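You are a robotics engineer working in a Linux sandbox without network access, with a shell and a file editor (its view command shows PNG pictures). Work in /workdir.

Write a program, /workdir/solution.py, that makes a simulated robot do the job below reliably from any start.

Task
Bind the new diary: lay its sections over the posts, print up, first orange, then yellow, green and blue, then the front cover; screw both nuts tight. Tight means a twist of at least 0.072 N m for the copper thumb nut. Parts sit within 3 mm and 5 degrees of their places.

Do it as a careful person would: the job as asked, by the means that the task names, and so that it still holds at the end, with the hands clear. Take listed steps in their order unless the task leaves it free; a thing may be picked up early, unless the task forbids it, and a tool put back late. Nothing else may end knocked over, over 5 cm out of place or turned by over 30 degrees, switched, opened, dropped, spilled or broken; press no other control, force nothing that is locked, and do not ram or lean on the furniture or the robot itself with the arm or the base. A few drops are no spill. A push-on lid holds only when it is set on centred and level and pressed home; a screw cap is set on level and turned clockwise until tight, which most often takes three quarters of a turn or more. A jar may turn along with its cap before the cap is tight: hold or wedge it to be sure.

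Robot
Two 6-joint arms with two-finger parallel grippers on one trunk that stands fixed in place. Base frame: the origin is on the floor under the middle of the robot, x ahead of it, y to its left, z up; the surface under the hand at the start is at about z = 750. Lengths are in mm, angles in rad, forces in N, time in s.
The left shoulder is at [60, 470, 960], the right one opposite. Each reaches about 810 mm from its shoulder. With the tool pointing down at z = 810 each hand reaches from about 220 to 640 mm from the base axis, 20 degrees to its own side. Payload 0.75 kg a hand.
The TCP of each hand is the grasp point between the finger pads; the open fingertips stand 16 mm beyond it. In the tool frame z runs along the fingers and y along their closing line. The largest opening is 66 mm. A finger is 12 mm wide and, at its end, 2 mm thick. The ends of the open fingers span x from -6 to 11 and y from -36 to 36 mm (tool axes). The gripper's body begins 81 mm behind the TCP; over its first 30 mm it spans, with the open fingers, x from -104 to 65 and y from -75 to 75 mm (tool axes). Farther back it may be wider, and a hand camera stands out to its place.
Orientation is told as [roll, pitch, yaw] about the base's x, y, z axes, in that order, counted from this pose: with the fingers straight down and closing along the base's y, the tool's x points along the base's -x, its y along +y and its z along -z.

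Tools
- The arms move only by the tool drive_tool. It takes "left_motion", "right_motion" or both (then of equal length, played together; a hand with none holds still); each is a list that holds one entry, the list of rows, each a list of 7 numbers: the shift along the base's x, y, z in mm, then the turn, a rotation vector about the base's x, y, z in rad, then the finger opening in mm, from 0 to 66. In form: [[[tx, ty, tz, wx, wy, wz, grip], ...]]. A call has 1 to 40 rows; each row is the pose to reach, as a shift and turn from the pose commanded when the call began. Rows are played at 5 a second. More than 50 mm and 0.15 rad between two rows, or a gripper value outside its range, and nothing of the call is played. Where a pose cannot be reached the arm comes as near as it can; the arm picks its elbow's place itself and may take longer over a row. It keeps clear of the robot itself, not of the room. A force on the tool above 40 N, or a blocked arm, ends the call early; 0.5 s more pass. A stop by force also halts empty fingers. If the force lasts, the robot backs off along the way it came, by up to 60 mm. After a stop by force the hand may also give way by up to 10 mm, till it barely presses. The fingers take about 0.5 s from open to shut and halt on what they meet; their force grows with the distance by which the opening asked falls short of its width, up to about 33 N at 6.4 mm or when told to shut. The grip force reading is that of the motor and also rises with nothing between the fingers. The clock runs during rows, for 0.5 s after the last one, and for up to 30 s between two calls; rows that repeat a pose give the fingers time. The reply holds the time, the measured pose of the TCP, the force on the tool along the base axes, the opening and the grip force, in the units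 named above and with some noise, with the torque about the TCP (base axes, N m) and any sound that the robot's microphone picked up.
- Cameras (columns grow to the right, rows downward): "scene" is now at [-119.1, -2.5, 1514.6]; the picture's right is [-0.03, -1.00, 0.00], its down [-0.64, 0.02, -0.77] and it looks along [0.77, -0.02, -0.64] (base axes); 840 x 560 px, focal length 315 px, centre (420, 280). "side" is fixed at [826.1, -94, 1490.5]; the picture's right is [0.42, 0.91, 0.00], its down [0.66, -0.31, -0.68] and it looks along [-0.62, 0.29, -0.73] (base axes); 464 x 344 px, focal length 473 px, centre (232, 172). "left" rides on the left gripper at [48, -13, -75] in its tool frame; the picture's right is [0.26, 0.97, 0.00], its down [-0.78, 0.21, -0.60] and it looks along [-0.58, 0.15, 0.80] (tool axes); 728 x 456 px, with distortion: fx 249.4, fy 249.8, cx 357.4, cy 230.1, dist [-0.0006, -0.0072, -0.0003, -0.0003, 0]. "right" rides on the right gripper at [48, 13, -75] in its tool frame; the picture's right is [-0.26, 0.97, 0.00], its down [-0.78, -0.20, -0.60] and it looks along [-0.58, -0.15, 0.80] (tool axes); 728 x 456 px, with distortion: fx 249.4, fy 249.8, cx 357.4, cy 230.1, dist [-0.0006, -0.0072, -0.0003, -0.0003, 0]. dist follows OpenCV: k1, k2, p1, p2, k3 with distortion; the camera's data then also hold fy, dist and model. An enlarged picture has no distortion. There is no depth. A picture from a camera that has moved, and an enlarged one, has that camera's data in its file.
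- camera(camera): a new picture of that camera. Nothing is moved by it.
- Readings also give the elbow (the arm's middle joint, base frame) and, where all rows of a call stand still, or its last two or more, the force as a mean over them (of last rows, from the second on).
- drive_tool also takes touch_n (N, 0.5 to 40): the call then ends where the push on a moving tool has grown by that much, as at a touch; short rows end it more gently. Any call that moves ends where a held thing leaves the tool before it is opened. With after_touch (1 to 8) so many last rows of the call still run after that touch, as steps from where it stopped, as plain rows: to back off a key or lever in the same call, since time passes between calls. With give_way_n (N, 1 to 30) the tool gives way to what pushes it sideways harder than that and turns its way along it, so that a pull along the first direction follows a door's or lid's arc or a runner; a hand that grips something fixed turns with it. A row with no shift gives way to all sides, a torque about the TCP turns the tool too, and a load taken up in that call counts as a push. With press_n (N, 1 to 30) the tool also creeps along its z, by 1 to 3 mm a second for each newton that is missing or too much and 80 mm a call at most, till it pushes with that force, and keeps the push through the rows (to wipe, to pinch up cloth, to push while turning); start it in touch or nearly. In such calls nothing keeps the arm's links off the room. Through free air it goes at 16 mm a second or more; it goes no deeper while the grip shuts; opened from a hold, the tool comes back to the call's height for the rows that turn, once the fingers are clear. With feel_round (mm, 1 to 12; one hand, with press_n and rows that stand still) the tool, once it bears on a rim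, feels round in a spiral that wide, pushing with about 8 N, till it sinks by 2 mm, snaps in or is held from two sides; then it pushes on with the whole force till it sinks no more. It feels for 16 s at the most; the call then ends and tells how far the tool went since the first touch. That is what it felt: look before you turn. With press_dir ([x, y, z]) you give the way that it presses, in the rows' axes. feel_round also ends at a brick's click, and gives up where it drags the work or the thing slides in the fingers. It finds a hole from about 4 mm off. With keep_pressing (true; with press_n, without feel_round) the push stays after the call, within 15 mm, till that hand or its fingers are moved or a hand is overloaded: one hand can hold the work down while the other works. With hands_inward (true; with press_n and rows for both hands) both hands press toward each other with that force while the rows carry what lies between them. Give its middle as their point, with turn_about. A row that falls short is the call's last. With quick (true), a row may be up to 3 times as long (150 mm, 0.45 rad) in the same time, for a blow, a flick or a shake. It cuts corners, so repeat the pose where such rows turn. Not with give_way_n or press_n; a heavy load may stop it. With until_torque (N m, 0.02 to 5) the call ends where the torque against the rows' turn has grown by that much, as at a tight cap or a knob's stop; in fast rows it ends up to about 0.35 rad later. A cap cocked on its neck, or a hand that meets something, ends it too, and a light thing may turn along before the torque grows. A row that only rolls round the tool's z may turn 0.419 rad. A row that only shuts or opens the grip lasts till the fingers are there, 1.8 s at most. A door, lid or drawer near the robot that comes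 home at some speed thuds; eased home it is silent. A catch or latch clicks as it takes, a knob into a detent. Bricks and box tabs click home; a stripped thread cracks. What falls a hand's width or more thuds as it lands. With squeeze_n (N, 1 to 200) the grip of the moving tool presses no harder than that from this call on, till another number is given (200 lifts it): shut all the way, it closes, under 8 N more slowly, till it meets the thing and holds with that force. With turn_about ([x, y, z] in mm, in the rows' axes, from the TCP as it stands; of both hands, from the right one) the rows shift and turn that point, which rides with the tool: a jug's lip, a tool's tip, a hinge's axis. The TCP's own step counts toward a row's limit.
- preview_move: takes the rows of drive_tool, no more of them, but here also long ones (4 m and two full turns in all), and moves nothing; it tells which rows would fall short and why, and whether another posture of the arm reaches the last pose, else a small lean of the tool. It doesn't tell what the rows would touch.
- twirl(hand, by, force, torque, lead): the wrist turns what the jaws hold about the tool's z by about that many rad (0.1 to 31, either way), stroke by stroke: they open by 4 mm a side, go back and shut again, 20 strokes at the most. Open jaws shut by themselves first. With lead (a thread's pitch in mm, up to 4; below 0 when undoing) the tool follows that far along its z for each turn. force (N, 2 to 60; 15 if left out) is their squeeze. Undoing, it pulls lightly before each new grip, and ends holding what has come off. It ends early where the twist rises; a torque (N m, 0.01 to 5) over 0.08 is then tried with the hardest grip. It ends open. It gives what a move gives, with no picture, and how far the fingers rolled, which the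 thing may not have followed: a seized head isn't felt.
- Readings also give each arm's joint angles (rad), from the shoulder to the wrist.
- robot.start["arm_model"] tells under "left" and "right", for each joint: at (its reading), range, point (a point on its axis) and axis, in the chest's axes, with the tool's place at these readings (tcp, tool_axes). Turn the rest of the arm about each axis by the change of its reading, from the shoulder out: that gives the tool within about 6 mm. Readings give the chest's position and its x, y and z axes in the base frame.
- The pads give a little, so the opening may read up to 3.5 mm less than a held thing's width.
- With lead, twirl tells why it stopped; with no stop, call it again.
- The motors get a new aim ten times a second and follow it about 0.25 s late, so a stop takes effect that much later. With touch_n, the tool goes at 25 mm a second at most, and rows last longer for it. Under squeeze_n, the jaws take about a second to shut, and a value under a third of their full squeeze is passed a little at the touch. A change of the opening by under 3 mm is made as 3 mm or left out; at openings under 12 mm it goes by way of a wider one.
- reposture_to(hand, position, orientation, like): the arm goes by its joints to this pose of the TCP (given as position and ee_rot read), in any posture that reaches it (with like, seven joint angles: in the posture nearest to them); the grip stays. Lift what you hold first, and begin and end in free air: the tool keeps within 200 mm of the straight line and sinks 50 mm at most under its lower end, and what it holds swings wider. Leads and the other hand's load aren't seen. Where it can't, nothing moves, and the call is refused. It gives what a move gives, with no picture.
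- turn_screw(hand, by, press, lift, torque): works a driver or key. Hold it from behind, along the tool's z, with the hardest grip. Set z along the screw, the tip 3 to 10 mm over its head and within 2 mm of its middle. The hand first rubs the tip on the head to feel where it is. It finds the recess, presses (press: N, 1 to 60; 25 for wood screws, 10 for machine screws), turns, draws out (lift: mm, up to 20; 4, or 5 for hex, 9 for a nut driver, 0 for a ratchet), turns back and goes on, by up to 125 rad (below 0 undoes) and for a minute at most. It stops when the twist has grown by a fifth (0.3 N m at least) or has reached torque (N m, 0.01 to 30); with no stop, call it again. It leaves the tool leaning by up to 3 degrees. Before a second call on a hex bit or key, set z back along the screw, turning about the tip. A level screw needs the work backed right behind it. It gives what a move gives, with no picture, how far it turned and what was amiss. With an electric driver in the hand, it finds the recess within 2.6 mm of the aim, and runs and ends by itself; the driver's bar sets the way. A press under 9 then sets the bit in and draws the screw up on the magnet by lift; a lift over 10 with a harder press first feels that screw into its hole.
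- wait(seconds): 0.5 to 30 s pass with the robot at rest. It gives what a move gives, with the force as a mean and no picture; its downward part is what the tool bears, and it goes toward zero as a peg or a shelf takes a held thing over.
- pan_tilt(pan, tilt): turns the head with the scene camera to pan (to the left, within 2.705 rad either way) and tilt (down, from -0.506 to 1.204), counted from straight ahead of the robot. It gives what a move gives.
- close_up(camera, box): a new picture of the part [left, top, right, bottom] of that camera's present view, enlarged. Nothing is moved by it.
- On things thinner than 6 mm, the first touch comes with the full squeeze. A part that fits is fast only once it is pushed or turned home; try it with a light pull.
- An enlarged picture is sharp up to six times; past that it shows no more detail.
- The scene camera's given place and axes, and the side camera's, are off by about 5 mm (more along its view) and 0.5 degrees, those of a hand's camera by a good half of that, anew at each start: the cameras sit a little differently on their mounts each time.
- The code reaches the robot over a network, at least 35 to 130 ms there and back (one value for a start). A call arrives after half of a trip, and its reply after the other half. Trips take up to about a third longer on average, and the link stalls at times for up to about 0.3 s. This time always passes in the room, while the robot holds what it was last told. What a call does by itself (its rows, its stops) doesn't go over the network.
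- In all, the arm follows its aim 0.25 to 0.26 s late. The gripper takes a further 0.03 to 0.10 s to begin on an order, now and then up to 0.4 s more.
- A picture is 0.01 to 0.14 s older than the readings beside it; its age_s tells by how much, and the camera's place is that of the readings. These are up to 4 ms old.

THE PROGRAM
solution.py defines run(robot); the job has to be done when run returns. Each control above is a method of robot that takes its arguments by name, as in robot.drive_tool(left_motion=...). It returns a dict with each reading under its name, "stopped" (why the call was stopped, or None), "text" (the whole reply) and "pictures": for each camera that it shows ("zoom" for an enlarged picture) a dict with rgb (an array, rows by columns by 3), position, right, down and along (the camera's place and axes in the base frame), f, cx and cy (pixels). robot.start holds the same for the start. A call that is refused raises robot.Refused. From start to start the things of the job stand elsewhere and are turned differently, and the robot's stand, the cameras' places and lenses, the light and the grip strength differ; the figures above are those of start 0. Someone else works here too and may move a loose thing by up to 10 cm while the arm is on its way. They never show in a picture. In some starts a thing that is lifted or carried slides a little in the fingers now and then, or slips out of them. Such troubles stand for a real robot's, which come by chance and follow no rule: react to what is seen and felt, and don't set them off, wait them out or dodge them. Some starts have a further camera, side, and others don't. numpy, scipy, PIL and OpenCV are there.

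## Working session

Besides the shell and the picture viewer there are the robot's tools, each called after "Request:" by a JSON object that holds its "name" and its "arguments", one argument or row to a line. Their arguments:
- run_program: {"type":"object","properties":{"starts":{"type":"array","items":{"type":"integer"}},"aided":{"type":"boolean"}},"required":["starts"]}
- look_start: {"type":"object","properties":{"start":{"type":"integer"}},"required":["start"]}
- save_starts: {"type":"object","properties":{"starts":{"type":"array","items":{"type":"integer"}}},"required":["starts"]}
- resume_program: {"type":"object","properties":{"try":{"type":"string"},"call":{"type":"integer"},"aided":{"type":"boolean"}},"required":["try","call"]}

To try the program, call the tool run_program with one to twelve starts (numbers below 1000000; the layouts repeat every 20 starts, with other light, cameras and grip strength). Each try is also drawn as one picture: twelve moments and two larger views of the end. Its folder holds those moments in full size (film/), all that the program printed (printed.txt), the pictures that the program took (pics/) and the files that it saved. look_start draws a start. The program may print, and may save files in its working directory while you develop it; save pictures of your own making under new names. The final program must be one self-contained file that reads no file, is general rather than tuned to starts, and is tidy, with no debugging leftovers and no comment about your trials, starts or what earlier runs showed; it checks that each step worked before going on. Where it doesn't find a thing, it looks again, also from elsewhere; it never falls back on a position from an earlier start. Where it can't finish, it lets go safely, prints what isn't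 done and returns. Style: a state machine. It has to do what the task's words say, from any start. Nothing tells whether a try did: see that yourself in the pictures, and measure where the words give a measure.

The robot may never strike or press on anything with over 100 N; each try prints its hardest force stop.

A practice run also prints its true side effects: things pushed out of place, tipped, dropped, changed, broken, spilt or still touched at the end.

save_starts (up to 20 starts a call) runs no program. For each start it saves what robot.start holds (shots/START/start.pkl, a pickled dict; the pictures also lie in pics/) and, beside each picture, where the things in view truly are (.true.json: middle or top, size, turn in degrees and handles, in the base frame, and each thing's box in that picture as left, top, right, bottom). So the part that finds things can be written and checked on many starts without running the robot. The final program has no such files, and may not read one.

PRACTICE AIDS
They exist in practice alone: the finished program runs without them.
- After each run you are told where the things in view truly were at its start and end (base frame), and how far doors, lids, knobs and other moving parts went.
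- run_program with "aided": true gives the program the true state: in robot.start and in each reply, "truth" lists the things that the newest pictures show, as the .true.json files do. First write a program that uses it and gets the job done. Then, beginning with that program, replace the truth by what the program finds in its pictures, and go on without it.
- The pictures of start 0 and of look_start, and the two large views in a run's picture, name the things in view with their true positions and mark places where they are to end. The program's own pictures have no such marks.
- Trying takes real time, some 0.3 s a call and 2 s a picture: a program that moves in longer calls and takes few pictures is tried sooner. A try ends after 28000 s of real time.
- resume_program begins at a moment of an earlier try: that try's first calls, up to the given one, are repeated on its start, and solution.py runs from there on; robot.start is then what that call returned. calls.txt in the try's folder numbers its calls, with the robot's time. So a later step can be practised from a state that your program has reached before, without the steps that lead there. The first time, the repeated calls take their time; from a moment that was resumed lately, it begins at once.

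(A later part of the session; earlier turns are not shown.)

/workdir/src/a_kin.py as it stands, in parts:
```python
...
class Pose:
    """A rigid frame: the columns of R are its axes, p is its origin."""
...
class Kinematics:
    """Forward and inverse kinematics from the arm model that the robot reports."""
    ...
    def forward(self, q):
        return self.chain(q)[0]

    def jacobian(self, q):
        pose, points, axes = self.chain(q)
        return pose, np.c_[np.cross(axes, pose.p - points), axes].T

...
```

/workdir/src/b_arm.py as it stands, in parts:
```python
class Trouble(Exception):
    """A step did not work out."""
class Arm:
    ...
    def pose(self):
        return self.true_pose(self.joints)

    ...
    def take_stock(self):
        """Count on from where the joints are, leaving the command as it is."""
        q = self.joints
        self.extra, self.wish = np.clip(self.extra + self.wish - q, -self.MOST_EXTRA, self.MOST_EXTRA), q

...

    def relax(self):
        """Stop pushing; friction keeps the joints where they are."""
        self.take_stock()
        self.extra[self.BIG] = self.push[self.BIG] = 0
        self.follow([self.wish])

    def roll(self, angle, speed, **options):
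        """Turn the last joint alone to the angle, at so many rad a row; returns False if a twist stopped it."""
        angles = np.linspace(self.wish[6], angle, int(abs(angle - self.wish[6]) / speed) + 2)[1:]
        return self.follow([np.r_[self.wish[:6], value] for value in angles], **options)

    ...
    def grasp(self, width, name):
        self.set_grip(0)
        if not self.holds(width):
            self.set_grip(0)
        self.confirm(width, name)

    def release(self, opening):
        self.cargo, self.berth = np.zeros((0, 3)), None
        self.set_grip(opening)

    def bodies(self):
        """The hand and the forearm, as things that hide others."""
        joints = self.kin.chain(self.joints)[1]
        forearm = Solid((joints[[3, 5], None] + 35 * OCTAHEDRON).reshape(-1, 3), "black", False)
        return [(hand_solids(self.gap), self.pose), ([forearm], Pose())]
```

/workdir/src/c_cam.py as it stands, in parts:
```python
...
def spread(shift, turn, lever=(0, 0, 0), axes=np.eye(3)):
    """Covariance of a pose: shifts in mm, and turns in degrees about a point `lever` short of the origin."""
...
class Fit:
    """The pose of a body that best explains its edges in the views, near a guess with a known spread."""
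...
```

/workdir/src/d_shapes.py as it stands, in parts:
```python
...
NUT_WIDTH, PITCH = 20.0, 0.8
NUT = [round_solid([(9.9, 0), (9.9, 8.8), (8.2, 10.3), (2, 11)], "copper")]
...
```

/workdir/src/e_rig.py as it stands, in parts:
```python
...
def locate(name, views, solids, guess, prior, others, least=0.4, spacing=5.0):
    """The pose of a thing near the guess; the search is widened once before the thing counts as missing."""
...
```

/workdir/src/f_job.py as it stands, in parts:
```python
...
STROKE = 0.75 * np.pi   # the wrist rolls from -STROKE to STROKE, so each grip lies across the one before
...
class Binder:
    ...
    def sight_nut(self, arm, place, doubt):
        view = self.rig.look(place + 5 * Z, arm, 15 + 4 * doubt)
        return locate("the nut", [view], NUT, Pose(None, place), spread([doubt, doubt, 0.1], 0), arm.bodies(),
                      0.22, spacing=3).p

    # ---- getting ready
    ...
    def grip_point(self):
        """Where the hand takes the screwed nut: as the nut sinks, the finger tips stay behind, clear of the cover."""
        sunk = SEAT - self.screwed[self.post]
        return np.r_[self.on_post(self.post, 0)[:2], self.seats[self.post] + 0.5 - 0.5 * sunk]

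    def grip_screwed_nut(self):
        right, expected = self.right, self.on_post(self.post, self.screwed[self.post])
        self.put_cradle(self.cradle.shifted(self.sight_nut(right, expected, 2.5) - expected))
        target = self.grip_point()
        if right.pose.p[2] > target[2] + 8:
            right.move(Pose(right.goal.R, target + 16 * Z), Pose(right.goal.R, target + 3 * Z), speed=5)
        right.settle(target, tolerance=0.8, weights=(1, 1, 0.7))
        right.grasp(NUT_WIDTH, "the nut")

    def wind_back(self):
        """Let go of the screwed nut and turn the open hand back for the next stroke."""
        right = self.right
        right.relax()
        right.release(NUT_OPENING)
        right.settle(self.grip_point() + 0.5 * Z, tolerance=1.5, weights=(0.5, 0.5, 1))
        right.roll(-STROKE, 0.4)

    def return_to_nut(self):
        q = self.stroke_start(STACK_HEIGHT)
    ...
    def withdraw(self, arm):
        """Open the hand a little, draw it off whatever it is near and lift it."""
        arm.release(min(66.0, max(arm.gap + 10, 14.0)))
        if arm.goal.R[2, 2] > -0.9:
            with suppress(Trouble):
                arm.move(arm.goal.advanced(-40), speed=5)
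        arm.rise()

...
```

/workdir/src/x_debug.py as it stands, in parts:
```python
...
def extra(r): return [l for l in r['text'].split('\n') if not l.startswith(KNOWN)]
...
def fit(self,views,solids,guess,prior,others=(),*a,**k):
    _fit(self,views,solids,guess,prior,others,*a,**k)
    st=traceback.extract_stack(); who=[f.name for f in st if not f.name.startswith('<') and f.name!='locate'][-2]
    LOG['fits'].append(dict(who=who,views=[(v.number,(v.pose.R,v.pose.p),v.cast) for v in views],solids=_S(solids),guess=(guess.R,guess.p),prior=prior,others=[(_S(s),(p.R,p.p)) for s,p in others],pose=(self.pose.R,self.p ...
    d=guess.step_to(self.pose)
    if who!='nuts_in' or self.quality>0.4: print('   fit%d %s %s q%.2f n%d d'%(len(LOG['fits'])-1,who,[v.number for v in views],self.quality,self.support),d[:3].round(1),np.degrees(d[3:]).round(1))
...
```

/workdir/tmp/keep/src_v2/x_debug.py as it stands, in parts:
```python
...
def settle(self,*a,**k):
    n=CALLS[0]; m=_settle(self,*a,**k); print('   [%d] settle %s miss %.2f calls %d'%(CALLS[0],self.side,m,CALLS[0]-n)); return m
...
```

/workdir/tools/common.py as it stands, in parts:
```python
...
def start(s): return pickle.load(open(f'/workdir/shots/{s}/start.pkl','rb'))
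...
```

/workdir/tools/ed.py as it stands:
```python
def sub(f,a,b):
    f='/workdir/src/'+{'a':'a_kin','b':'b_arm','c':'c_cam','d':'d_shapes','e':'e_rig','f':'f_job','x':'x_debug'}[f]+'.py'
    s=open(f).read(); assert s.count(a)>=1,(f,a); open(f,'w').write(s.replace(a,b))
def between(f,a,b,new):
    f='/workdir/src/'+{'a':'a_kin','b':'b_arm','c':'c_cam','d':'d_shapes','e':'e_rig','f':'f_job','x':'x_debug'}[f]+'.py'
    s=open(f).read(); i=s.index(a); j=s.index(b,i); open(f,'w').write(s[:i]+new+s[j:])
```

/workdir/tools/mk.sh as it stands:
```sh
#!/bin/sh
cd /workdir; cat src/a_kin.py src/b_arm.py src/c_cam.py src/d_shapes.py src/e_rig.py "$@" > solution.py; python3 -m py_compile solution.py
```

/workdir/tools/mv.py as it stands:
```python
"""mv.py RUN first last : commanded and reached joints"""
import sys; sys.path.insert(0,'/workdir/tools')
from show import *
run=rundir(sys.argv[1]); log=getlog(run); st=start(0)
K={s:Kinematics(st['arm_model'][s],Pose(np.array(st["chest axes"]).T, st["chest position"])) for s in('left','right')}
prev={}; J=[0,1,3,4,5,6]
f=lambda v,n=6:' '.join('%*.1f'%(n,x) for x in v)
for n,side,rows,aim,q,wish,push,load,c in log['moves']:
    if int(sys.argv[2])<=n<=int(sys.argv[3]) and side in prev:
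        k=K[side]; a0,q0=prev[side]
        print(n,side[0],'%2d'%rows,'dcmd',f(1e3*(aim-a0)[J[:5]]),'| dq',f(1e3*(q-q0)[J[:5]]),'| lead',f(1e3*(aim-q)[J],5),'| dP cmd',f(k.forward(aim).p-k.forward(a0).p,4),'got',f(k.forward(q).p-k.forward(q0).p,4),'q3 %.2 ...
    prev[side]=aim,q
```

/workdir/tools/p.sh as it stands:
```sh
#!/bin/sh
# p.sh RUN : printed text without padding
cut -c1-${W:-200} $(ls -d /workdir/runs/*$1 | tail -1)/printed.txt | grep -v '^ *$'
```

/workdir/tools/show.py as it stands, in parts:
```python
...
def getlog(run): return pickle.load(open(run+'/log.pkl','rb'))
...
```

```bash
cd /workdir && python3 tools/mv.py 039_start56 425 460
```

```text
425 r 30 dcmd -293.1 -112.0  159.5   -1.4  -72.0 | dq -285.0  -77.1  118.1    0.9  -44.9 | lead  -6.4 -44.8  10.2   1.1 -14.2  -6.8 | dP cmd 120.1 -118.7 16.7 got 116.2 -114.3  9.2 q3 0.61
426 r  4 dcmd   -0.2   31.6  114.6   -0.0 -115.5 | dq   -1.1   -6.4  129.3   -0.1 -125.9 | lead  -5.5  -6.8  -4.5   1.1  -3.8  -5.2 | dP cmd -0.5 -0.6 -52.4 got  0.1 -0.8 -35.1 q3 0.74
428 r  7 dcmd   -3.2  -18.2   94.8   -0.1  -92.6 | dq   -1.8   -2.1   85.5   -0.4  -90.6 | lead  -6.9 -22.9   4.9   1.5  -5.8  -7.6 | dP cmd -0.1 -2.4 -17.9 got -0.5 -1.8 -24.3 q3 0.82
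429 r  1 dcmd   -1.0   21.5    0.4   -0.0    0.0 | dq   -2.4   13.2    4.3   -0.2    2.2 | lead  -5.4 -14.5   1.0   1.7  -8.0  -4.4 | dP cmd -1.3 -1.9 -12.4 got -1.3 -3.0 -8.7 q3 0.83
430 r  1 dcmd    1.6  -19.5  -17.5   -0.0   -0.0 | dq   -0.1   -1.6   -8.9    3.0   -4.9 | lead  -3.6 -32.3  -7.6  -1.3  -3.1  -5.8 | dP cmd  4.0  4.7 16.4 got  2.2  2.6  3.5 q3 0.82
431 r  1 dcmd   -0.7  -16.5   19.8    0.0   -0.0 | dq   -0.3  -13.9   20.9   -0.1   -7.1 | lead  -4.1 -35.0  -8.7  -1.2   3.9  -4.8 | dP cmd -2.2 -2.4  3.4 got -1.6 -1.6  1.7 q3 0.84
432 r  1 dcmd    0.0   35.6  -16.5   -0.0    0.0 | dq   -0.8    2.6   -0.2   -0.0   -2.4 | lead  -3.2  -1.9 -24.9  -1.2   6.3  -4.1 | dP cmd  0.5  0.4 -15.4 got  0.5 -0.2 -1.4 q3 0.84
433 r  1 dcmd    2.1    4.3   -3.2   -0.0    0.0 | dq   -0.2    7.3   -6.9   -0.0    2.4 | lead  -1.0  -5.0 -21.2  -1.2   3.9  -3.8 | dP cmd -0.5  1.1 -1.5 got  0.4  0.2 -2.1 q3 0.83
434 r  1 dcmd    2.5    3.4   -1.2   -0.0    0.0 | dq    0.2    2.5    0.6   -0.0   -3.2 | lead   1.4  -4.1 -23.0  -1.2   7.1  -2.1 | dP cmd -1.0  1.1 -1.6 got  0.1  0.2 -1.6 q3 0.83
435 r  1 dcmd    2.2    3.0   -0.3   -0.0    0.0 | dq   -0.0    7.5  -13.7    0.0    9.0 | lead   3.6  -8.6  -9.6  -1.2  -1.9  -0.8 | dP cmd -1.0  0.8 -1.6 got  0.6  0.5 -0.2 q3 0.82
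436 r  1 dcmd    2.2    0.6   12.9    0.0   -0.1 | dq    0.0    1.8   -2.7    0.0    1.0 | lead   5.7  -9.7   6.0  -1.2  -2.9  -0.8 | dP cmd -3.2 -1.2 -4.2 got  0.2  0.2 -0.2 q3 0.81
437 r  1 dcmd    2.1   -8.9    7.9   -0.0    0.1 | dq    0.1   -3.7    6.7   -0.0   -5.9 | lead   7.7 -14.9   7.1  -1.2   3.0  -0.1 | dP cmd -1.5  0.2  2.7 got -0.1  0.0  0.1 q3 0.82
438 r  1 dcmd    0.9   -5.5    4.4   -0.0   -0.0 | dq    0.9   -1.8    3.5   -1.5   -0.3 | lead   7.7 -18.6   8.1   0.3   3.4   0.7 | dP cmd -0.7  0.0  1.8 got -0.6 -0.2 -0.0 q3 0.82
439 r  1 dcmd    0.3   15.0    1.3   -0.0   -0.0 | dq    0.9   -2.0    4.3   -0.0    4.9 | lead   7.0  -1.6   5.0   0.3  -1.6  -1.1 | dP cmd -1.6 -1.2 -8.8 got -1.7 -0.8 -0.1 q3 0.83
440 r  1 dcmd   -1.4    5.9  -19.6    0.0    0.1 | dq   -0.1   12.3  -24.6    0.0   18.0 | lead   5.7  -8.1  10.1   0.3 -19.5  -0.3 | dP cmd  3.7  2.2  2.4 got  0.9  0.7  0.3 q3 0.80
441 r  1 dcmd   -5.7  -18.0  -19.2   -0.0   -0.0 | dq    0.3   -1.2   -1.9    0.1  -12.5 | lead  -0.3 -24.8  -7.2   0.2  -7.0   1.0 | dP cmd  7.0  1.8 16.0 got  2.2  2.2  1.2 q3 0.80
442 r  2 dcmd    0.1  -18.8  -13.5   -0.0   12.7 | dq    0.1   -2.5   -7.0   -0.6    8.9 | lead  -0.4 -41.2 -13.7   0.8  -3.1  -0.8 | dP cmd  1.7  1.5 14.9 got  0.2  0.1  3.5 q3 0.79
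443 r  1 dcmd    8.5   48.5  -34.9    0.1   17.1 | dq    4.6   14.1  -29.9   -0.6   11.0 | lead   3.5  -6.8 -18.6   1.5   3.0   6.4 | dP cmd -3.0  3.9 -17.5 got  1.0  4.2  0.8 q3 0.77
444 r  1 dcmd   -0.5  -32.4   25.7   -0.0   -0.1 | dq    0.2   -3.3   10.5   -0.0    2.7 | lead   2.8 -35.9  -3.4   1.5   0.1   6.1 | dP cmd -2.0 -2.1 10.9 got -2.1 -1.7 -1.2 q3 0.78
445 r  1 dcmd   -1.1   -2.6    4.0   -0.0    0.0 | dq   -0.0    2.9   -3.5    0.7    5.5 | lead   1.8 -41.3   4.0   0.9  -5.3   7.4 | dP cmd -0.1 -0.9  0.3 got -0.5 -0.3 -0.6 q3 0.77
446 r  1 dcmd   -1.6    6.5    1.3    0.0    0.0 | dq   -0.0   -2.1    9.2   -0.6   -4.7 | lead   0.2 -32.7  -3.9   1.5  -0.6   1.2 | dP cmd -0.1 -1.3 -4.1 got -0.7 -0.8 -1.5 q3 0.78
447 r  1 dcmd   -1.0   29.5  -16.2   -0.0    0.0 | dq    0.2    3.4   -4.5    0.0   -1.6 | lead  -1.1  -6.6 -15.5   1.5   1.0   0.9 | dP cmd  1.0  0.2 -12.1 got  0.7  0.8 -0.6 q3 0.78
448 r  1 dcmd   -1.6    1.2    5.0    0.0   -0.0 | dq    0.1   12.9  -12.4    0.1    9.4 | lead  -2.7 -18.4   1.9   1.4  -8.4  -0.9 | dP cmd -0.4 -1.6 -2.2 got -0.3 -0.2 -3.7 q3 0.76
449 r  1 dcmd   -1.9    3.6   -6.2    0.0    0.1 | dq    0.3    5.2   -9.7   -0.7    8.0 | lead  -4.9 -20.0   5.4   2.0 -16.4  -0.9 | dP cmd  1.5 -0.1 -0.2 got  0.1  0.1 -0.1 q3 0.75
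450 r  1 dcmd   -1.9    3.5   -1.4   -0.0    0.0 | dq   -0.3    0.5   -0.7    0.7   -0.5 | lead  -6.4 -17.1   4.8   1.3 -15.8  -0.4 | dP cmd  0.7 -0.9 -1.6 got  0.2  0.1 -0.1 q3 0.75
451 r  1 dcmd   -1.7    3.0   -0.4    0.0   -0.0 | dq   -0.3   -1.2    2.6    0.7   -3.5 | lead  -7.8 -12.9   1.8   0.7 -12.3  -0.2 | dP cmd  0.5 -0.9 -1.6 got  0.2  0.1 -0.1 q3 0.76
452 r  1 dcmd   -1.2    1.5    5.1    0.0   -0.0 | dq   -0.2   -2.6    4.7   -0.8   -4.3 | lead  -8.8  -8.7   2.2   1.4  -8.0   0.8 | dP cmd -0.6 -1.4 -2.4 got  0.2 -0.2  0.1 q3 0.76
453 r 34 dcmd   -0.0    0.0   -0.0   -1.7   -0.0 | dq   -2.0    3.0   -2.1    2.9   -0.7 | lead  -6.8 -11.7   4.3  -3.1  -7.4   9.1 | dP cmd  0.2 -0.4  0.0 got  0.6 -0.4 -1.1 q3 0.76
454 r  1 dcmd    6.8  -14.6  -13.4    0.0   -0.0 | dq    0.6   -1.0    1.9   -1.2   -2.1 | lead  -0.6 -25.3 -11.1  -1.9  -5.4   2.4 | dP cmd  1.1  6.1 12.4 got  0.0  0.1  0.0 q3 0.76
455 r  3 dcmd   -0.0    0.0   -0.0    0.0    0.0 | dq   -0.1    1.7   -3.8   -1.4   -3.7 | lead  -0.5 -27.1  -7.3  -0.5  -1.7   2.3 | dP cmd  0.0  0.0  0.0 got  1.3  0.7  0.1 q3 0.76
456 r  1 dcmd    2.2  -24.0   18.7   -0.0   -0.0 | dq    0.7   -6.5    5.5   -1.4    3.8 | lead   1.1 -44.6   5.8   0.9  -5.6   0.6 | dP cmd -2.3 -0.4  8.2 got -1.1 -0.8  2.1 q3 0.76
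457 r 12 dcmd    0.0   -0.0   -0.0    1.6    0.0 | dq   -0.6  -10.8    9.9    4.0    1.8 | lead   1.6 -33.9  -4.1  -1.5  -7.4 -12.6 | dP cmd -0.2  0.4  0.0 got -1.5 -0.5  3.2 q3 0.77
459 r  1 dcmd    4.1   40.1  -20.5    0.0    0.0 | dq    0.5   13.4   -1.1   -0.3  -12.7 | lead   5.2  -7.2 -23.5  -1.2   5.4  -4.7 | dP cmd -0.9  2.3 -16.9 got  0.8  1.0 -7.4 q3 0.77
460 r  1 dcmd    1.2  -37.6   17.1   -0.0   -0.1 | dq    1.2   -0.9   -6.6    0.0   11.7 | lead   5.3 -44.0   0.2  -1.2  -6.4  -3.4 | dP cmd -0.6  0.4 16.5 got -0.9  0.1  2.5 q3 0.77
```

```bash
cd /workdir && cat > tmp/r1.py <<'E'
import sys,glob; sys.path.insert(0,'/workdir/tools')
from show import *
st=start(0)
K={s:Kinematics(st['arm_model'][s],Pose(np.array(st["chest axes"]).T, st["chest position"])) for s in('left','right')}
for run in sorted(glob.glob('/workdir/runs/03[5-9]_*')):
    try: log=getlog(run)
    except Exception as e: continue
    prev={}; out=[]; ups=[]; downs=[]
    for n,side,rows,aim,q,wish,push,load,c in log['moves']:
        if side in prev and side=='right':
            a0,q0,p0=prev[side]; k=K[side]
            if rows==1 and not push[[0,1,3]].any() and p0[[0,1,3]].any():
                out.append('%d:%.1f'%(n,(k.forward(q).p-k.forward(q0).p)[2]))
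            d=(q-q0)[1]
            if rows==1 and abs(d)>0.004: (downs if d>0 else ups).append(((aim-q)[1]+3.1e-3*load[1])/(2.8e-3+1.5e-3*abs(load[1])))
        prev[side]=aim,q,push
    print(run[-12:],'up %.2f down %.2f'%(np.median(ups),np.median(downs)),' '.join(out))
E
python3 tmp/r1.py; tools/p.sh 039_start49 | awk '/== \[[0-9]+\] run_down/{f++} f>=2' | grep -v 'fit[0-9]' | head -60
```

```text
/035_start56 up nan down 0.94 98:0.5 172:-0.3 235:-1.5 302:-0.1 370:-0.5 378:0.0
/035_start73 up -0.53 down 0.88 90:0.2 143:-0.1 197:-0.6 260:-0.4 315:0.2 325:0.3 349:-0.0 364:0.1
/039_start49 up -0.76 down 0.99 87:-0.1 144:-0.5 220:-0.1 276:-0.3 343:-0.1 353:-0.0 437:0.2 455:0.1 471:-0.0 479:0.1 494:-0.3 512:0.0 525:-0.1 539:-0.1 555:-0.0 653:0.2 674:0.1 688:0.0 697:0.1 706:0.1 724:-0.1
/039_start56 up -0.91 down 0.91 100:-0.1 154:0.1 215:-0.0 277:0.0 339:-0.1 351:0.3 441:1.2 454:0.0 463:0.5
/039_start61 up -0.79 down 1.00 91:0.0 142:0.5 191:0.0 253:0.1 322:-0.9 333:-0.0 371:0.4 387:0.1 396:0.0 412:0.0 429:-1.6 437:0.1 454:-0.9 469:0.0 533:0.2 550:-0.0 562:0.1 570:-0.0 584:-0.2 597:0.0 614:-0.4 622:-0.1
== [672] run_down t=1352
   [673] stroke True q6 2.34 0.1 gap 18.6 [374.8 -95.9 845.1]
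   [676] settle right [1.58 1.92 0.05] calls 1 Fz -2.1
   [678] nut at [373.4 -96.7 829.8] [([454.0, -101.0, 831.0], -2.0, 0), ([375.0, -100.0, 835.0], 172.0, 0)]
   [685] settle right [-0.43  0.43 -1.23] calls 7 Fz -3.8
   [686] grasp right 18.7 32.7
   [687] stroke True q6 2.35 0.11 gap 18.7 [375.2 -95.9 847.9]
   [690] settle right [ 1.47 -0.29  1.03] calls 1 Fz -1.4
   [692] nut at [371.5 -94.4 829.2] [([455.0, -100.0, 834.0], -3.0, 1), ([375.0, -97.0, 837.0], -99.0, 1)]
   [694] settle right [ 0.44 -0.35 -0.65] calls 2 Fz -2.2
   [695] grasp right 18.6 32.3
   [696] stroke True q6 2.36 0.11 gap 18.6 [371.1 -92.5 847.3]
   [699] settle right [-0.14  0.73 -1.07] calls 1 Fz -1.6
   [701] nut at [366.4 -88.6 828.6] [([450.0, -98.0, 834.0], -6.0, 0), ([370.0, -92.0, 837.0], -9.0, 0)]
   [703] settle right [0.21 0.01 0.35] calls 2 Fz 0.5
   [704] grasp right 18.6 32.6
   [705] stroke True q6 2.36 0.06 gap 18.6 [367.3 -85.4 845.6]
   [708] settle right [1.21 0.9  0.94] calls 1 Fz -2.2
   [710] nut at [362.9 -82.2 828. ] [([446.0, -96.0, 834.0], -9.0, 0), ([366.0, -85.0, 836.0], 84.0, 0)]
   [721] settle right [ 0.83 -2.    0.13] calls 11 Fz -2.6
   [722] grasp right 18.6 32.8
   [723] stroke True q6 2.35 0.15 gap 18.6 [364.9 -86.6 845.2]
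   [727] settle right [ 0.42 -1.51 -0.17] calls 2 Fz 0.1
RUN_DOWN: the nut is not where it was expected
== [729] recover t=1491
   [738] cradle [ 401.1 -130.8  803.1] 1.4 ([298.0, -117.0, 799.0], 179.0, 44, [750.0, 849.0])
== [738] choose t=1514
== [738] return_to_nut t=1514
== [741] tighten t=1529
   [745] twist_after 0.25 0.112 q6 -2.11 gap 34.6
TIGHTEN: the nut is not where it was expected
== [746] recover t=1534
   [754] cradle [ 401.1 -130.7  803.1] 1.5 ([298.0, -117.0, 799.0], 179.0, 44, [750.0, 849.0])
== [754] choose t=1560
== [754] return_to_nut t=1560
== [757] tighten t=1574
   [761] twist_after 0.25 0.08 q6 -2.11 gap 34.6
TIGHTEN: the nut is not where it was expected
== [762] recover t=1580
   [770] cradle [ 401.9 -132.3  803.1] 2.0 ([298.0, -117.0, 799.0], 179.0, 44, [750.0, 849.0])
== [770] choose t=1605
== [770] return_to_nut t=1605
== [773] tighten t=1620
   [777] twist_after 0.25 0.11 q6 -2.11 gap 34.6
TIGHTEN: the nut is not where it was expected
== [778] recover t=1625
   [786] cradle [ 400.6 -131.4  803.1] 2.2 ([298.0, -117.0, 799.0], 179.0, 44, [750.0, 849.0])
== [786] choose t=1651
== [786] return_to_nut t=1651
== [789] tighten t=1666
   [793] twist_after 0.25 0.115 q6 -2.11 gap 34.6
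TIGHTEN: the nut is not where it was expected
== [794] recover t=1671
   [802] cradle [ 400.1 -130.9  803.1] 2.3 ([298.0, -117.0, 799.0], 179.0, 44, [750.0, 849.0])
== [802] choose t=1696
== [802] return_to_nut t=1696
== [805] tighten t=1711
   [809] twist_after 0.25 0.08 q6 -2.11 gap 34.6
TIGHTEN: the nut is not where it was expected
== [810] recover t=1716
numpy/_core/fromnumeric.py:3860: RuntimeWarning: Mean of empty slice.
  return _methods._mean(a, axis=axis, dtype=dtype,
numpy/_core/_methods.py:144: RuntimeWarning: invalid value encountered in scalar divide
  ret = ret.dtype.type(ret / rcount)
```

```bash
cd /workdir && python3 tools/mv.py 039_start49 672 697 | cut -c1-190; tools/p.sh 039_start61 | awk '/== \[[0-9]+\] run_down/{f++} f>=1' | grep -v 'fit[0-9]' | grep -v grasp | head -64 | cut -c1-130
```

```text
672 r  1 dcmd   -0.7    3.6   -2.0    0.0    0.0 | dq   -0.0    0.4   -0.8    0.0    0.4 | lead  -9.7   3.6 -14.8  -4.9  -6.1   2.5 | dP cmd  0.4 -0.0 -1.2 got  0.1  0.1  0.0 q3 1.42
673 r 34 dcmd   -0.0    0.0   -0.0   -1.2   -0.0 | dq    1.8    5.2   -4.6    1.2    3.5 | lead -11.5  -1.6 -10.2  -7.3  -9.7  14.5 | dP cmd  0.2 -0.3  0.0 got -0.7  0.7 -1.3 q3 1.41
674 r  1 dcmd   11.5  -20.3    1.8    0.0    0.0 | dq    1.3    0.2   -0.7   -3.0    0.7 | lead  -1.3 -22.2  -7.7  -4.3 -10.4   2.0 | dP cmd -3.3  4.9  9.6 got  0.0  0.1  0.1 q3 1.41
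675 r  3 dcmd   -0.0    0.0   -0.0    0.0    0.0 | dq   -0.3    0.3   -0.9   -3.1   -2.2 | lead  -0.9 -22.5  -6.8  -1.1  -8.1   1.0 | dP cmd  0.0 -0.0  0.0 got  1.0  0.1  0.1 q3 1.41
676 r  1 dcmd    1.2  -21.7   16.3   -0.0   -0.0 | dq   -0.1   -9.2    9.6    1.5   -8.9 | lead   0.3 -35.0  -0.1  -2.7   0.8   1.6 | dP cmd -2.4 -2.0  6.1 got -0.4 -0.1  1.9 q3 1.42
677 r 12 dcmd    0.0   -0.0   -0.0    1.2   -0.1 | dq   -0.4   -5.3    6.3    0.3    4.8 | lead   0.7 -29.6  -6.4  -1.8  -4.1  -8.1 | dP cmd -0.2  0.3  0.0 got -1.4 -1.8  0.9 q3 1.42
679 r  1 dcmd    5.1   29.8  -10.9    0.0    0.0 | dq    1.4    9.7   -4.2   -3.2   -0.1 | lead   4.4  -9.6 -13.1   1.4  -3.9  -2.0 | dP cmd -1.6  2.0 -11.6 got  0.1  0.3 -3.6 q3 1.42
680 r  1 dcmd    1.5  -29.8    3.6   -0.0    0.0 | dq    0.9   -3.0   -3.4    0.1    0.8 | lead   5.0 -36.4  -6.1   1.3  -4.7  -0.8 | dP cmd  0.6  1.9 13.7 got  0.5  1.3  2.4 q3 1.42
681 r  1 dcmd    0.8   -1.3    8.7    0.0   -0.0 | dq   -0.5   -5.8    7.6    1.6  -10.2 | lead   6.4 -31.8  -5.0  -0.3   5.5   1.3 | dP cmd -2.0 -1.8 -1.8 got  0.1  0.2  0.8 q3 1.42
682 r  1 dcmd    0.8   -0.0    3.2    0.0   -0.0 | dq    0.1   -0.5    0.1    1.6    4.6 | lead   7.0 -31.4  -1.8  -1.8   0.9   4.0 | dP cmd -0.9 -0.6 -0.9 got -0.8 -0.5  0.2 q3 1.42
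683 r  1 dcmd    0.2   14.2    0.4    0.0    0.0 | dq    3.2   -2.1    6.9   -4.0   -4.0 | lead   4.1 -15.0  -8.3   2.2   4.9   1.0 | dP cmd -1.1 -1.1 -7.1 got -1.4 -0.4 -0.8 q3 1.43
684 r  1 dcmd   -3.4   16.5  -11.4   -0.0   -0.0 | dq    0.2    8.5   -2.8    1.4    5.6 | lead   0.5  -7.0 -16.9   0.7  -0.7   1.4 | dP cmd  2.5  0.4 -5.0 got -1.0 -0.7 -3.4 q3 1.43
685 r  1 dcmd   -5.3  -21.0   -8.0    0.0    0.0 | dq   -0.6    0.7   -7.5   -0.7    1.9 | lead  -4.2 -28.6 -17.4   1.4  -2.6  -0.1 | dP cmd  5.0  2.0 12.6 got  1.6  1.3  1.7 q3 1.42
686 r  3 dcmd   -0.0   -0.0    0.0   -0.0    0.0 | dq   -0.6   -0.5   -0.1    0.0    0.7 | lead  -3.6 -28.1 -17.3   1.4  -3.2   0.5 | dP cmd  0.0  0.0  0.0 got  0.2 -0.2  0.3 q3 1.42
687 r 34 dcmd   -0.0   -0.0   -0.0   -1.2   -0.0 | dq   -3.3   -1.5   -5.8    2.9    1.7 | lead  -0.4 -26.6 -11.5  -2.8  -4.9  12.8 | dP cmd  0.2 -0.3  0.0 got  1.9  0.5  2.3 q3 1.42
688 r  1 dcmd    0.4    4.7    3.0    0.0   -0.0 | dq    0.1    0.3   -0.6   -0.0    0.4 | lead  -0.1 -22.2  -7.8  -2.7  -5.4   5.7 | dP cmd -1.0 -1.0 -3.2 got -0.0  0.1  0.0 q3 1.41
689 r  3 dcmd   -0.0   -0.0    0.0    0.0   -0.0 | dq    0.3   -0.3    0.7   -3.9   -9.6 | lead  -0.5 -21.9  -8.5   1.2   4.2   4.5 | dP cmd  0.0 -0.0  0.0 got  1.5  1.0 -0.0 q3 1.42
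690 r  1 dcmd    6.4  -17.0   16.5   -0.0   -0.0 | dq    0.0   -6.1   11.3   -0.1   -0.9 | lead   5.9 -32.9  -3.3   1.3   5.1   2.4 | dP cmd -4.7 -0.8  3.7 got -1.8 -2.2 -0.1 q3 1.43
691 r 12 dcmd    0.0    0.0   -0.0    1.2   -0.0 | dq    1.6   -1.3   -1.4    1.1    3.5 | lead   4.3 -31.5  -2.0   1.3   1.5 -13.5 | dP cmd -0.2  0.3 -0.0 got -0.8  0.7  1.0 q3 1.43
693 r  1 dcmd    5.2   31.6   -6.6    0.0    0.0 | dq    4.8    8.7    1.3    3.1   -0.4 | lead   4.6  -8.6  -9.9  -1.7   2.0  -1.2 | dP cmd -2.7  0.8 -13.7 got -3.1  0.8 -4.6 q3 1.43
694 r  1 dcmd    0.5  -15.2  -10.3    0.0    0.0 | dq    1.0   -0.2   -4.7   -3.9    1.3 | lead   4.2 -23.5 -15.5   2.2   0.6   0.2 | dP cmd  2.9  4.0 10.4 got  1.0  0.9  1.4 q3 1.42
695 r  3 dcmd   -0.0   -0.0   -0.0   -0.0    0.0 | dq    0.0   -0.5   -0.2    0.0    0.7 | lead   4.2 -23.1 -15.3   2.1  -0.0   2.2 | dP cmd  0.0 -0.0  0.0 got -0.0  0.0  0.3 q3 1.42
696 r 34 dcmd    0.0   -0.0   -0.0   -1.2   -0.0 | dq    4.4    0.9   -6.8   -0.2    4.7 | lead  -0.2 -24.0  -8.5   1.2  -4.7   4.2 | dP cmd  0.2 -0.3  0.0 got -0.9  2.1  1.4 q3 1.42
697 r  1 dcmd    0.2    2.0    0.1   -0.0   -0.0 | dq    0.4   -0.4    0.4   -1.6   -1.4 | lead  -0.4 -21.5  -8.8   2.7  -3.4   3.1 | dP cmd -0.2 -0.1 -1.0 got  0.2  0.1  0.1 q3 1.42
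== [385] run_down t=857
   [386] stroke True q6 2.35 0.14 gap 18.5 [ 494.8 -204.2  844.8]
   [389] settle right [0.62 0.98 0.58] calls 1 Fz -2.2
   [391] nut at [ 494.  -204.1  829. ] [([524.0, -146.0, 755.0], -35.0, 0), ([496.0, -204.0, 835.0], -119.0, 0)]
   [393] settle right [ 0.09 -0.45 -0.04] calls 2 Fz -0.2
   [395] stroke True q6 2.36 0.11 gap 18.8 [ 494.2 -205.3  845.6]
   [397] settle right [ 0.22 -1.17 -0.61] calls 0 Fz -1.7
   [399] nut at [ 494.2 -204.1  828.4] [([524.0, -146.0, 755.0], -35.0, 0), ([496.0, -204.0, 835.0], -29.0, 0)]
   [399] settle right [-0.   -0.19 -0.44] calls 0 Fz -1.8
   [401] stroke True q6 2.36 0.12 gap 18.8 [ 493.7 -205.   845.3]
   [403] settle right [-0.38 -0.88 -0.82] calls 0 Fz -0.8
   [405] nut at [ 493.3 -204.   827.8] [([524.0, -146.0, 755.0], -35.0, 0), ([495.0, -204.0, 834.0], 61.0, 0)]
   [409] settle right [ 0.09  0.74 -0.31] calls 4 Fz 1.5
   [411] stroke True q6 2.36 0.09 gap 18.8 [ 494.1 -205.5  844.2]
   [415] settle right [ 0.19  0.35 -0.21] calls 2 Fz 3.0
   [417] nut at [ 493.2 -203.8  827.2] [([524.0, -146.0, 755.0], -35.0, 0), ([495.0, -204.0, 834.0], 152.0, 0)]
   [426] settle right [-0.44 -0.52 -0.21] calls 9 Fz -4.4
   [428] stroke True q6 2.36 0.09 gap 18.8 [ 494.3 -204.2  847.2]
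   [430] settle right [-0.23 -2.24  0.8 ] calls 0 Fz -1.6
   [432] nut at [ 493.5 -204.2  826.6] [([524.0, -146.0, 755.0], -35.0, 0), ([495.0, -204.0, 833.0], -119.0, 0)]
   [434] settle right [-0.49  0.3   0.09] calls 2 Fz 2.3
   [436] stroke True q6 2.35 0.11 gap 18.8 [ 493.5 -205.6  844.2]
   [438] settle right [ 0.03 -1.41 -0.7 ] calls 0 Fz -1.5
   [440] nut at [ 493.1 -203.5  826. ] [([524.0, -146.0, 755.0], -35.0, 0), ([495.0, -203.0, 832.0], -28.0, 0)]
   [451] settle right [ 0.67 -0.63  1.49] calls 11 Fz -3.8
   [453] stroke True q6 2.35 0.11 gap 18.5 [ 494.2 -204.   847.9]
   [457] settle right [-0.44  0.47 -0.22] calls 2 Fz 2.1
   [459] nut at [ 493.3 -202.9  825.4] [([524.0, -146.0, 755.0], -35.0, 0), ([495.0, -203.0, 832.0], 62.0, 0)]
   [466] settle right [ 0.6  -0.29  0.48] calls 7 Fz 0.5
   [468] stroke True q6 2.35 0.15 gap 18.5 [ 495.  -203.9  843.9]
   [471] settle right [ 0.6  -0.49  1.44] calls 1 Fz -2.7
   [473] nut at [ 494.8 -203.4  825.3] [([524.0, -146.0, 755.0], -35.0, 0), ([496.0, -203.0, 831.0], 152.0, 0)]
   [480] settle right [0.6  0.2  0.64] calls 7 Fz -2.6
   [482] drive_tool: ['stopped in row 3 (right hand): the torque grew by the amount asked; the commanded pose is now the measured 
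   [482] stroke False q6 -2.10 -0.31 gap 18.5 [ 494.9 -204.4  845.4]
   [484] settle right [ 0.83 -2.09  0.46] calls 0 Fz 0.3
== [485] tighten t=1092
   [489] twist_after 0.25 0.105 q6 -2.12 gap 33.6
   [490] nut at [ 494.4 -203.8  825.3] [([524.0, -146.0, 755.0], -35.0, 0), ([496.0, -203.0, 831.0], 136.0, 0)]
   [495] settle right [-0.08 -0.73 -0.37] calls 5 Fz 0.9
   [500] twist_after 0.16 0.242 q6 -1.96 gap 18.5
== [503] choose t=1116
== [503] find_nut t=1116
== [506] pick_nut t=1124
   [506] plan right [ 523.  -147.   765.3] [ 0.  0. -1.] None nuts [[523.0, -147.0, 749.0], [587.0, 446.0, 749.0]]
   [509] nut at [ 522.5 -147.6  749.3] [([524.0, -146.0, 755.0], -35.0, 0), ([495.0, -204.0, 831.0], 131.0, 0)]
   [517] sink right [ 0.56 -0.73  9.07] calls 7 Fz 9.7
== [520] set_nut t=1152
   [525] settle right [0.33 0.4  0.44] calls 0 Fz 2.0
   [532] sink right [ 0.22 -0.45  5.94] calls 7 Fz 10.0
   [535] settle right [-0.96 -0.57  0.03] calls 0 Fz 0.9
   [548] sink right [-0.42  0.8   3.3 ] calls 13 Fz 10.2
== [548] run_down t=1202
   [549] stroke True q6 2.34 0.13 gap 18.5 [ 415.7 -205.4  844.3]
   [552] settle right [ 2.11 -0.08  0.03] calls 1 Fz -2.6
   [554] nut at [ 415.4 -203.2  829. ] [([417.0, -203.0, 835.0], -53.0, 0), ([497.0, -203.0, 831.0], 131.0, 0)]
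   [559] settle right [ 0.12  0.43 -0.67] calls 5 Fz 0.8
   [561] stroke True q6 2.36 0.1 gap 18.5 [ 416.3 -202.5  844.4]
   [564] settle right [ 1.11  0.74 -0.08] calls 1 Fz -2.8
   [566] nut at [ 415.6 -202.6  828.4] [([417.0, -202.0, 835.0], 37.0, 0), ([497.0, -203.0, 831.0], 131.0, 0)]
   [567] settle right [ 0.24 -0.42  0.72] calls 1 Fz -0.8
   [569] stroke True q6 2.36 0.12 gap 18.5 [ 415.2 -203.2  846. ]
   [571] settle right [-0.85 -0.54  0.21] calls 0 Fz -0.5
   [573] nut at [ 414.9 -202.4  827.8] [([416.0, -202.0, 834.0], 127.0, 0), ([496.0, -202.0, 831.0], 131.0, 0)]
```

```bash
cd /workdir && cp -r src tmp/keep/src_v4 && PYTHONPATH=tools python3 - <<'E'
from ed import *
sub('b','''    def relax(self):
        """Stop pushing; friction keeps the joints where they are."""
        self.take_stock()
        self.extra[self.BIG] = self.push[self.BIG] = 0
''','''    def relax(self, weight=0.0):
        """Stop pushing, but for so many newtons downwards; friction keeps the joints where they are."""
        self.take_stock()
        levers = -self.kin.jacobian(self.wish)[1][2] / 1000
        self.extra[self.BIG], self.push[self.BIG] = (weight * levers * self.SAG)[self.BIG], 0
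''')
sub('f','''        right.settle(target, tolerance=0.8, weights=(1, 1, 0.7))
        right.grasp(NUT_WIDTH, "the nut")
''','''        right.settle(target, tolerance=0.9, weights=(1, 1, 0.7))
        right.relax()
        right.grasp(NUT_WIDTH, "the nut")
        right.relax(3.0)    # the least pull would lift the book out of the cradle
''')
sub('f','''        right.settle(self.grip_point() + 0.5 * Z, tolerance=1.5, weights=(0.5, 0.5, 1))
        right.roll(-STROKE, 0.4)
''','''        right.settle(self.grip_point() + 0.5 * Z, tolerance=1.5, weights=(0.5, 0.5, 1))
        right.relax()
        right.roll(-STROKE, 0.4)
''')
E
tools/p.sh 039_start56 | awk '/== \[357\]/{f=1} /== \[385\]/{f=0} f' | cut -c1-170; tools/p.sh 039_start49 | awk '/== \[362\]/{f=1} /set_nut/{f=0} f' | cut -c1-170;  python3 tools/snap.py 039_start56 452; tools/mk.sh src/f_job.py src/x_debug.py tmp/snap.py; ls runs | tail -3
```

```text
== [357] choose t=736
== [357] find_nut t=736
   fit162 nuts_in [360] q0.94 n13 d [1.5 1.1 0. ] [-0.  0. -0.]
   fit163 nuts_in [360] q0.80 n12 d [1.2 0.2 0. ] [-0.  0.  0.]
== [360] pick_nut t=751
   [360] plan left [499.9 -39.8 768.9] [ 0.3  -0.36 -0.88] [371.7  15.3 768.9] nuts [[502.0, -42.0, 750.0], [365.0, 135.0, 750.0]]
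   fit164 sight_nut [363] q0.00 n0 d [0. 0. 0.] [0. 0. 0.]
   fit165 sight_nut [363] q0.70 n7 d [56.6 15.7  0. ] [ 0.  0. -0.]
   [363] nut at [558.7 -26.7 750.1] [([364.0, 131.0, 755.0], -9.0, 0), ([560.0, -29.0, 755.0], -34.0, 0)]
PICK_NUT: the left arm does not reach
== [363] recover t=764
   fit166 find_cradle [370] q0.75 n100 d [0.3 0.2 0. ] [-0.   0.  -0.2]
   fit167 find_cradle [370] q0.33 n37 d [20.   0.9  0.1] [-0.   0.   0.4]
   fit168 find_cradle [370] q0.24 n35 d [-13.9   0.8  -0.1] [ 0.   0.  -4.8]
   [370] cradle [ 456.6 -144.   803.1] 0.2 ([455.0, -147.0, 816.0], -90.0, 0, [800.0, 832.0])
== [370] choose t=779
== [370] find_nut t=779
   fit169 nuts_in [371] q0.97 n12 d [1.5 0.1 0. ] [0. 0. 0.]
   fit170 nuts_in [371] q0.90 n14 d [1.1 0.1 0. ] [-0.  0.  0.]
== [371] pick_nut t=779
   [371] plan left [562.  -20.3 768.8] [ 0.56 -0.32 -0.77] [369.4  15.7 768.7] nuts [[568.0, -24.0, 750.0], [365.0, 135.0, 750.0]]
   fit171 sight_nut [374] q0.62 n28 d [ 0.3 -0.8  0. ] [-0. -0.  0.]
   [374] nut at [567.9 -24.4 750.1] [([364.0, 131.0, 755.0], -9.0, 0), ([566.0, -28.0, 755.0], -33.0, 0)]
   [382] sink left [-0.49 -0.64 10.02] calls 7 Fz -0.1
   [383] grasp left 19.0 33.4
== [362] pick_nut t=760
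   [362] plan right [ 287.1 -120.2  766.1] [ 0.  0. -1.] None nuts [[287.0, -120.0, 750.0], [540.0, 37.0, 750.0]]
   fit155 sight_nut [365] q0.00 n0 d [0. 0. 0.] [0. 0. 0.]
   fit156 sight_nut [365] q0.44 n4 d [40.5 10.5  0. ] [-0.  0.  0.]
   [365] nut at [ 327.7 -109.7  750.1] [([298.0, -152.0, 755.0], -159.0, 0), ([538.0, 35.0, 755.0], 110.0, 0)]
   [396] sink right [-22.58   1.93  19.57] calls 30 Fz -1.3
PICK_NUT: the right hand does not come down on the desk
== [396] recover t=815
   fit157 find_cradle [402] q0.82 n85 d [8.2 3.7 0. ] [-0.  -0.  -0.6]
   fit158 find_cradle [402] q0.63 n75 d [22.4 -0.3  0.1] [-0.   0.  -0.9]
   fit159 find_cradle [402] q0.64 n73 d [22.4 -0.3  0.1] [-0.  0.  4.]
   [402] cradle [ 412.5 -140.3  803.1] -1.0 ([412.0, -143.0, 816.0], -91.0, 0, [800.0, 832.0])
== [402] choose t=826
== [402] find_nut t=826
   fit160 nuts_in [403] q1.00 n13 d [1.2 0.7 0. ] [-0.  0.  0.]
   fit162 nuts_in [403] q0.86 n13 d [1.  0.7 0. ] [-0.  0. -0.]
== [403] pick_nut t=826
   [403] plan right [ 297.4 -149.   766.1] [ 0.  0. -1.] None nuts [[297.0, -149.0, 750.0], [540.0, 37.0, 750.0]]
   fit163 sight_nut [406] q0.73 n34 d [ 1.1  0.3 -0. ] [ 0. -0.  0.]
   [406] nut at [ 298.5 -148.7  750.1] [([298.0, -152.0, 755.0], -159.0, 0), ([538.0, 35.0, 755.0], 110.0, 0)]
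   [417] sink right [0.08 0.73 8.4 ] calls 10 Fz 15.9
   [418] grasp right 18.7 32.7
/workdir/runs/039_start56 452 run_down
039_start49
039_start56
039_start61
```

```bash
cd /workdir && PYTHONPATH=tools python3 - <<'E'
from ed import *
sub('f','''        return locate("the nut", [view], NUT, Pose(None, place), spread([doubt, doubt, 0.1], 0), arm.bodies(),
                      0.22, spacing=3).p
''','''        fit = Fit([view], NUT, Pose(None, place), spread([doubt, doubt, 0.1], 0), arm.bodies(), spacing=3)
        if fit.quality < 0.22 or fit.support < 8 or np.linalg.norm(fit.pose.p - place) > 9:
            raise Trouble("the nut is not where it was expected")
        return fit.pose.p
''')
sub('f','''        arm.release(min(66.0, max(arm.gap + 10, 14.0)))
''','''        arm.release(arm.grip or min(66.0, max(arm.gap + 10, 14.0)))
''')
E
grep -h sight_nut runs/03[0-9]_*/printed.txt | awk '{print $4,$5}' | sort | head -30 | tr '\n' ';'; tools/mk.sh src/f_job.py src/x_debug.py tmp/snap.py
```

```text
q0.00 n0;q0.00 n0;q0.00 n0;q0.00 n0;q0.00 n0;q0.05 n2;q0.06 n2;q0.06 n2;q0.06 n2;q0.07 n3;q0.07 n3;q0.07 n3;q0.08 n3;q0.08 n3;q0.08 n3;q0.08 n3;q0.08 n4;q0.09 n4;q0.09 n4;q0.09 n4;q0.09 n4;q0.10 n4;q0.10 n4;q0.10 n4;q0.10 n4;q0.10 n5;q0.10 n5;q0.10 n5;q0.10 n5;q0.11 n2;
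```

Request:
{"name": "resume_program", "arguments": {
  "try": "039_start56",
  "call": 452,
  "aided": true
}}

```text
start 56: the program ran to its end; ended at 1754 s after 421 calls; force stops 0; side effects: none; picture: runs/040_start56/film.png
truly, at the start (base frame, mm): orange diary section middle [475.0, 74.0, 810.0], turned -84.0 degrees; yellow diary section middle [462.0, 188.0, 810.0], turned -84.0 degrees; green diary section middle [479.0, 37.0, 810.0], turned -84.0 degrees; blue diary section middle [466.0, 150.0, 810.0], turned -84.0 degrees; front cover middle [470.0, 112.0, 812.0], turned 96.0 degrees; copper thumb nut middle [364.0, 131.0, 755.0], turned -9.0 degrees; copper thumb nut middle [501.0, -46.0, 755.0], turned -24.0 degrees; letter sorter middle [470.0, 112.0, 770.0], turned -84.0 degrees; red travel brush middle [427.0, 398.0, 811.0], turned -90.0 degrees; blue travel brush middle [483.0, 398.0, 811.0], turned -90.0 degrees; brush holder middle [455.0, 398.0, 753.0], turned -90.0 degrees; back cover middle [455.0, -147.0, 816.0], turned -90.0 degrees; binding cradle middle [455.0, -146.0, 776.0], turned -90.0 degrees; ink pad lid middle [634.0, 150.0, 765.0], turned to -0.0 degrees (shut 0.0, open 175.0); ink pad middle [635.0, 150.0, 756.0], turned -90.0 degrees; water pot lid middle [570.0, 388.0, 745.0], turned -90.0 degrees
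truly, at the end (base frame, mm): orange diary section middle [459.0, -138.0, 805.0], turned -88.0 degrees; yellow diary section middle [459.0, -138.0, 810.0], turned -88.0 degrees; green diary section middle [459.0, -138.0, 815.0], turned -88.0 degrees; blue diary section middle [459.0, -138.0, 820.0], turned -88.0 degrees; front cover middle [458.0, -140.0, 824.0], turned -88.0 degrees; copper thumb nut middle [417.0, -99.0, 831.0], turned 146.0 degrees; copper thumb nut middle [497.0, -96.0, 831.0], turned 136.0 degrees; red travel brush middle [427.0, 398.0, 811.0], turned -90.0 degrees; blue travel brush middle [483.0, 398.0, 811.0], turned -90.0 degrees; mixing dish middle [435.0, 503.0, 748.0], turned -90.0 degrees; brush holder middle [455.0, 398.0, 753.0], turned -90.0 degrees; steel water pot middle [570.0, 463.0, 757.0], turned -90.0 degrees; water pot lid middle [570.0, 388.0, 745.0], turned -90.0 degrees; back cover middle [459.0, -140.0, 816.0], turned -88.0 degrees; pencil middle [605.0, -420.0, 754.0], turned -87.0 degrees; binding cradle middle [459.0, -139.0, 776.0], turned -87.0 degrees
truly, parts that move: ink pad lid turns from 0 (shut) to 175 (open) degrees: -0 at the start, -0 to -0 on the way, -0 at the end; paint tin lid turns from 0 (shut) to 115 (open) degrees: -0 at the start, -0 to -0 on the way, -0 at the end
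```

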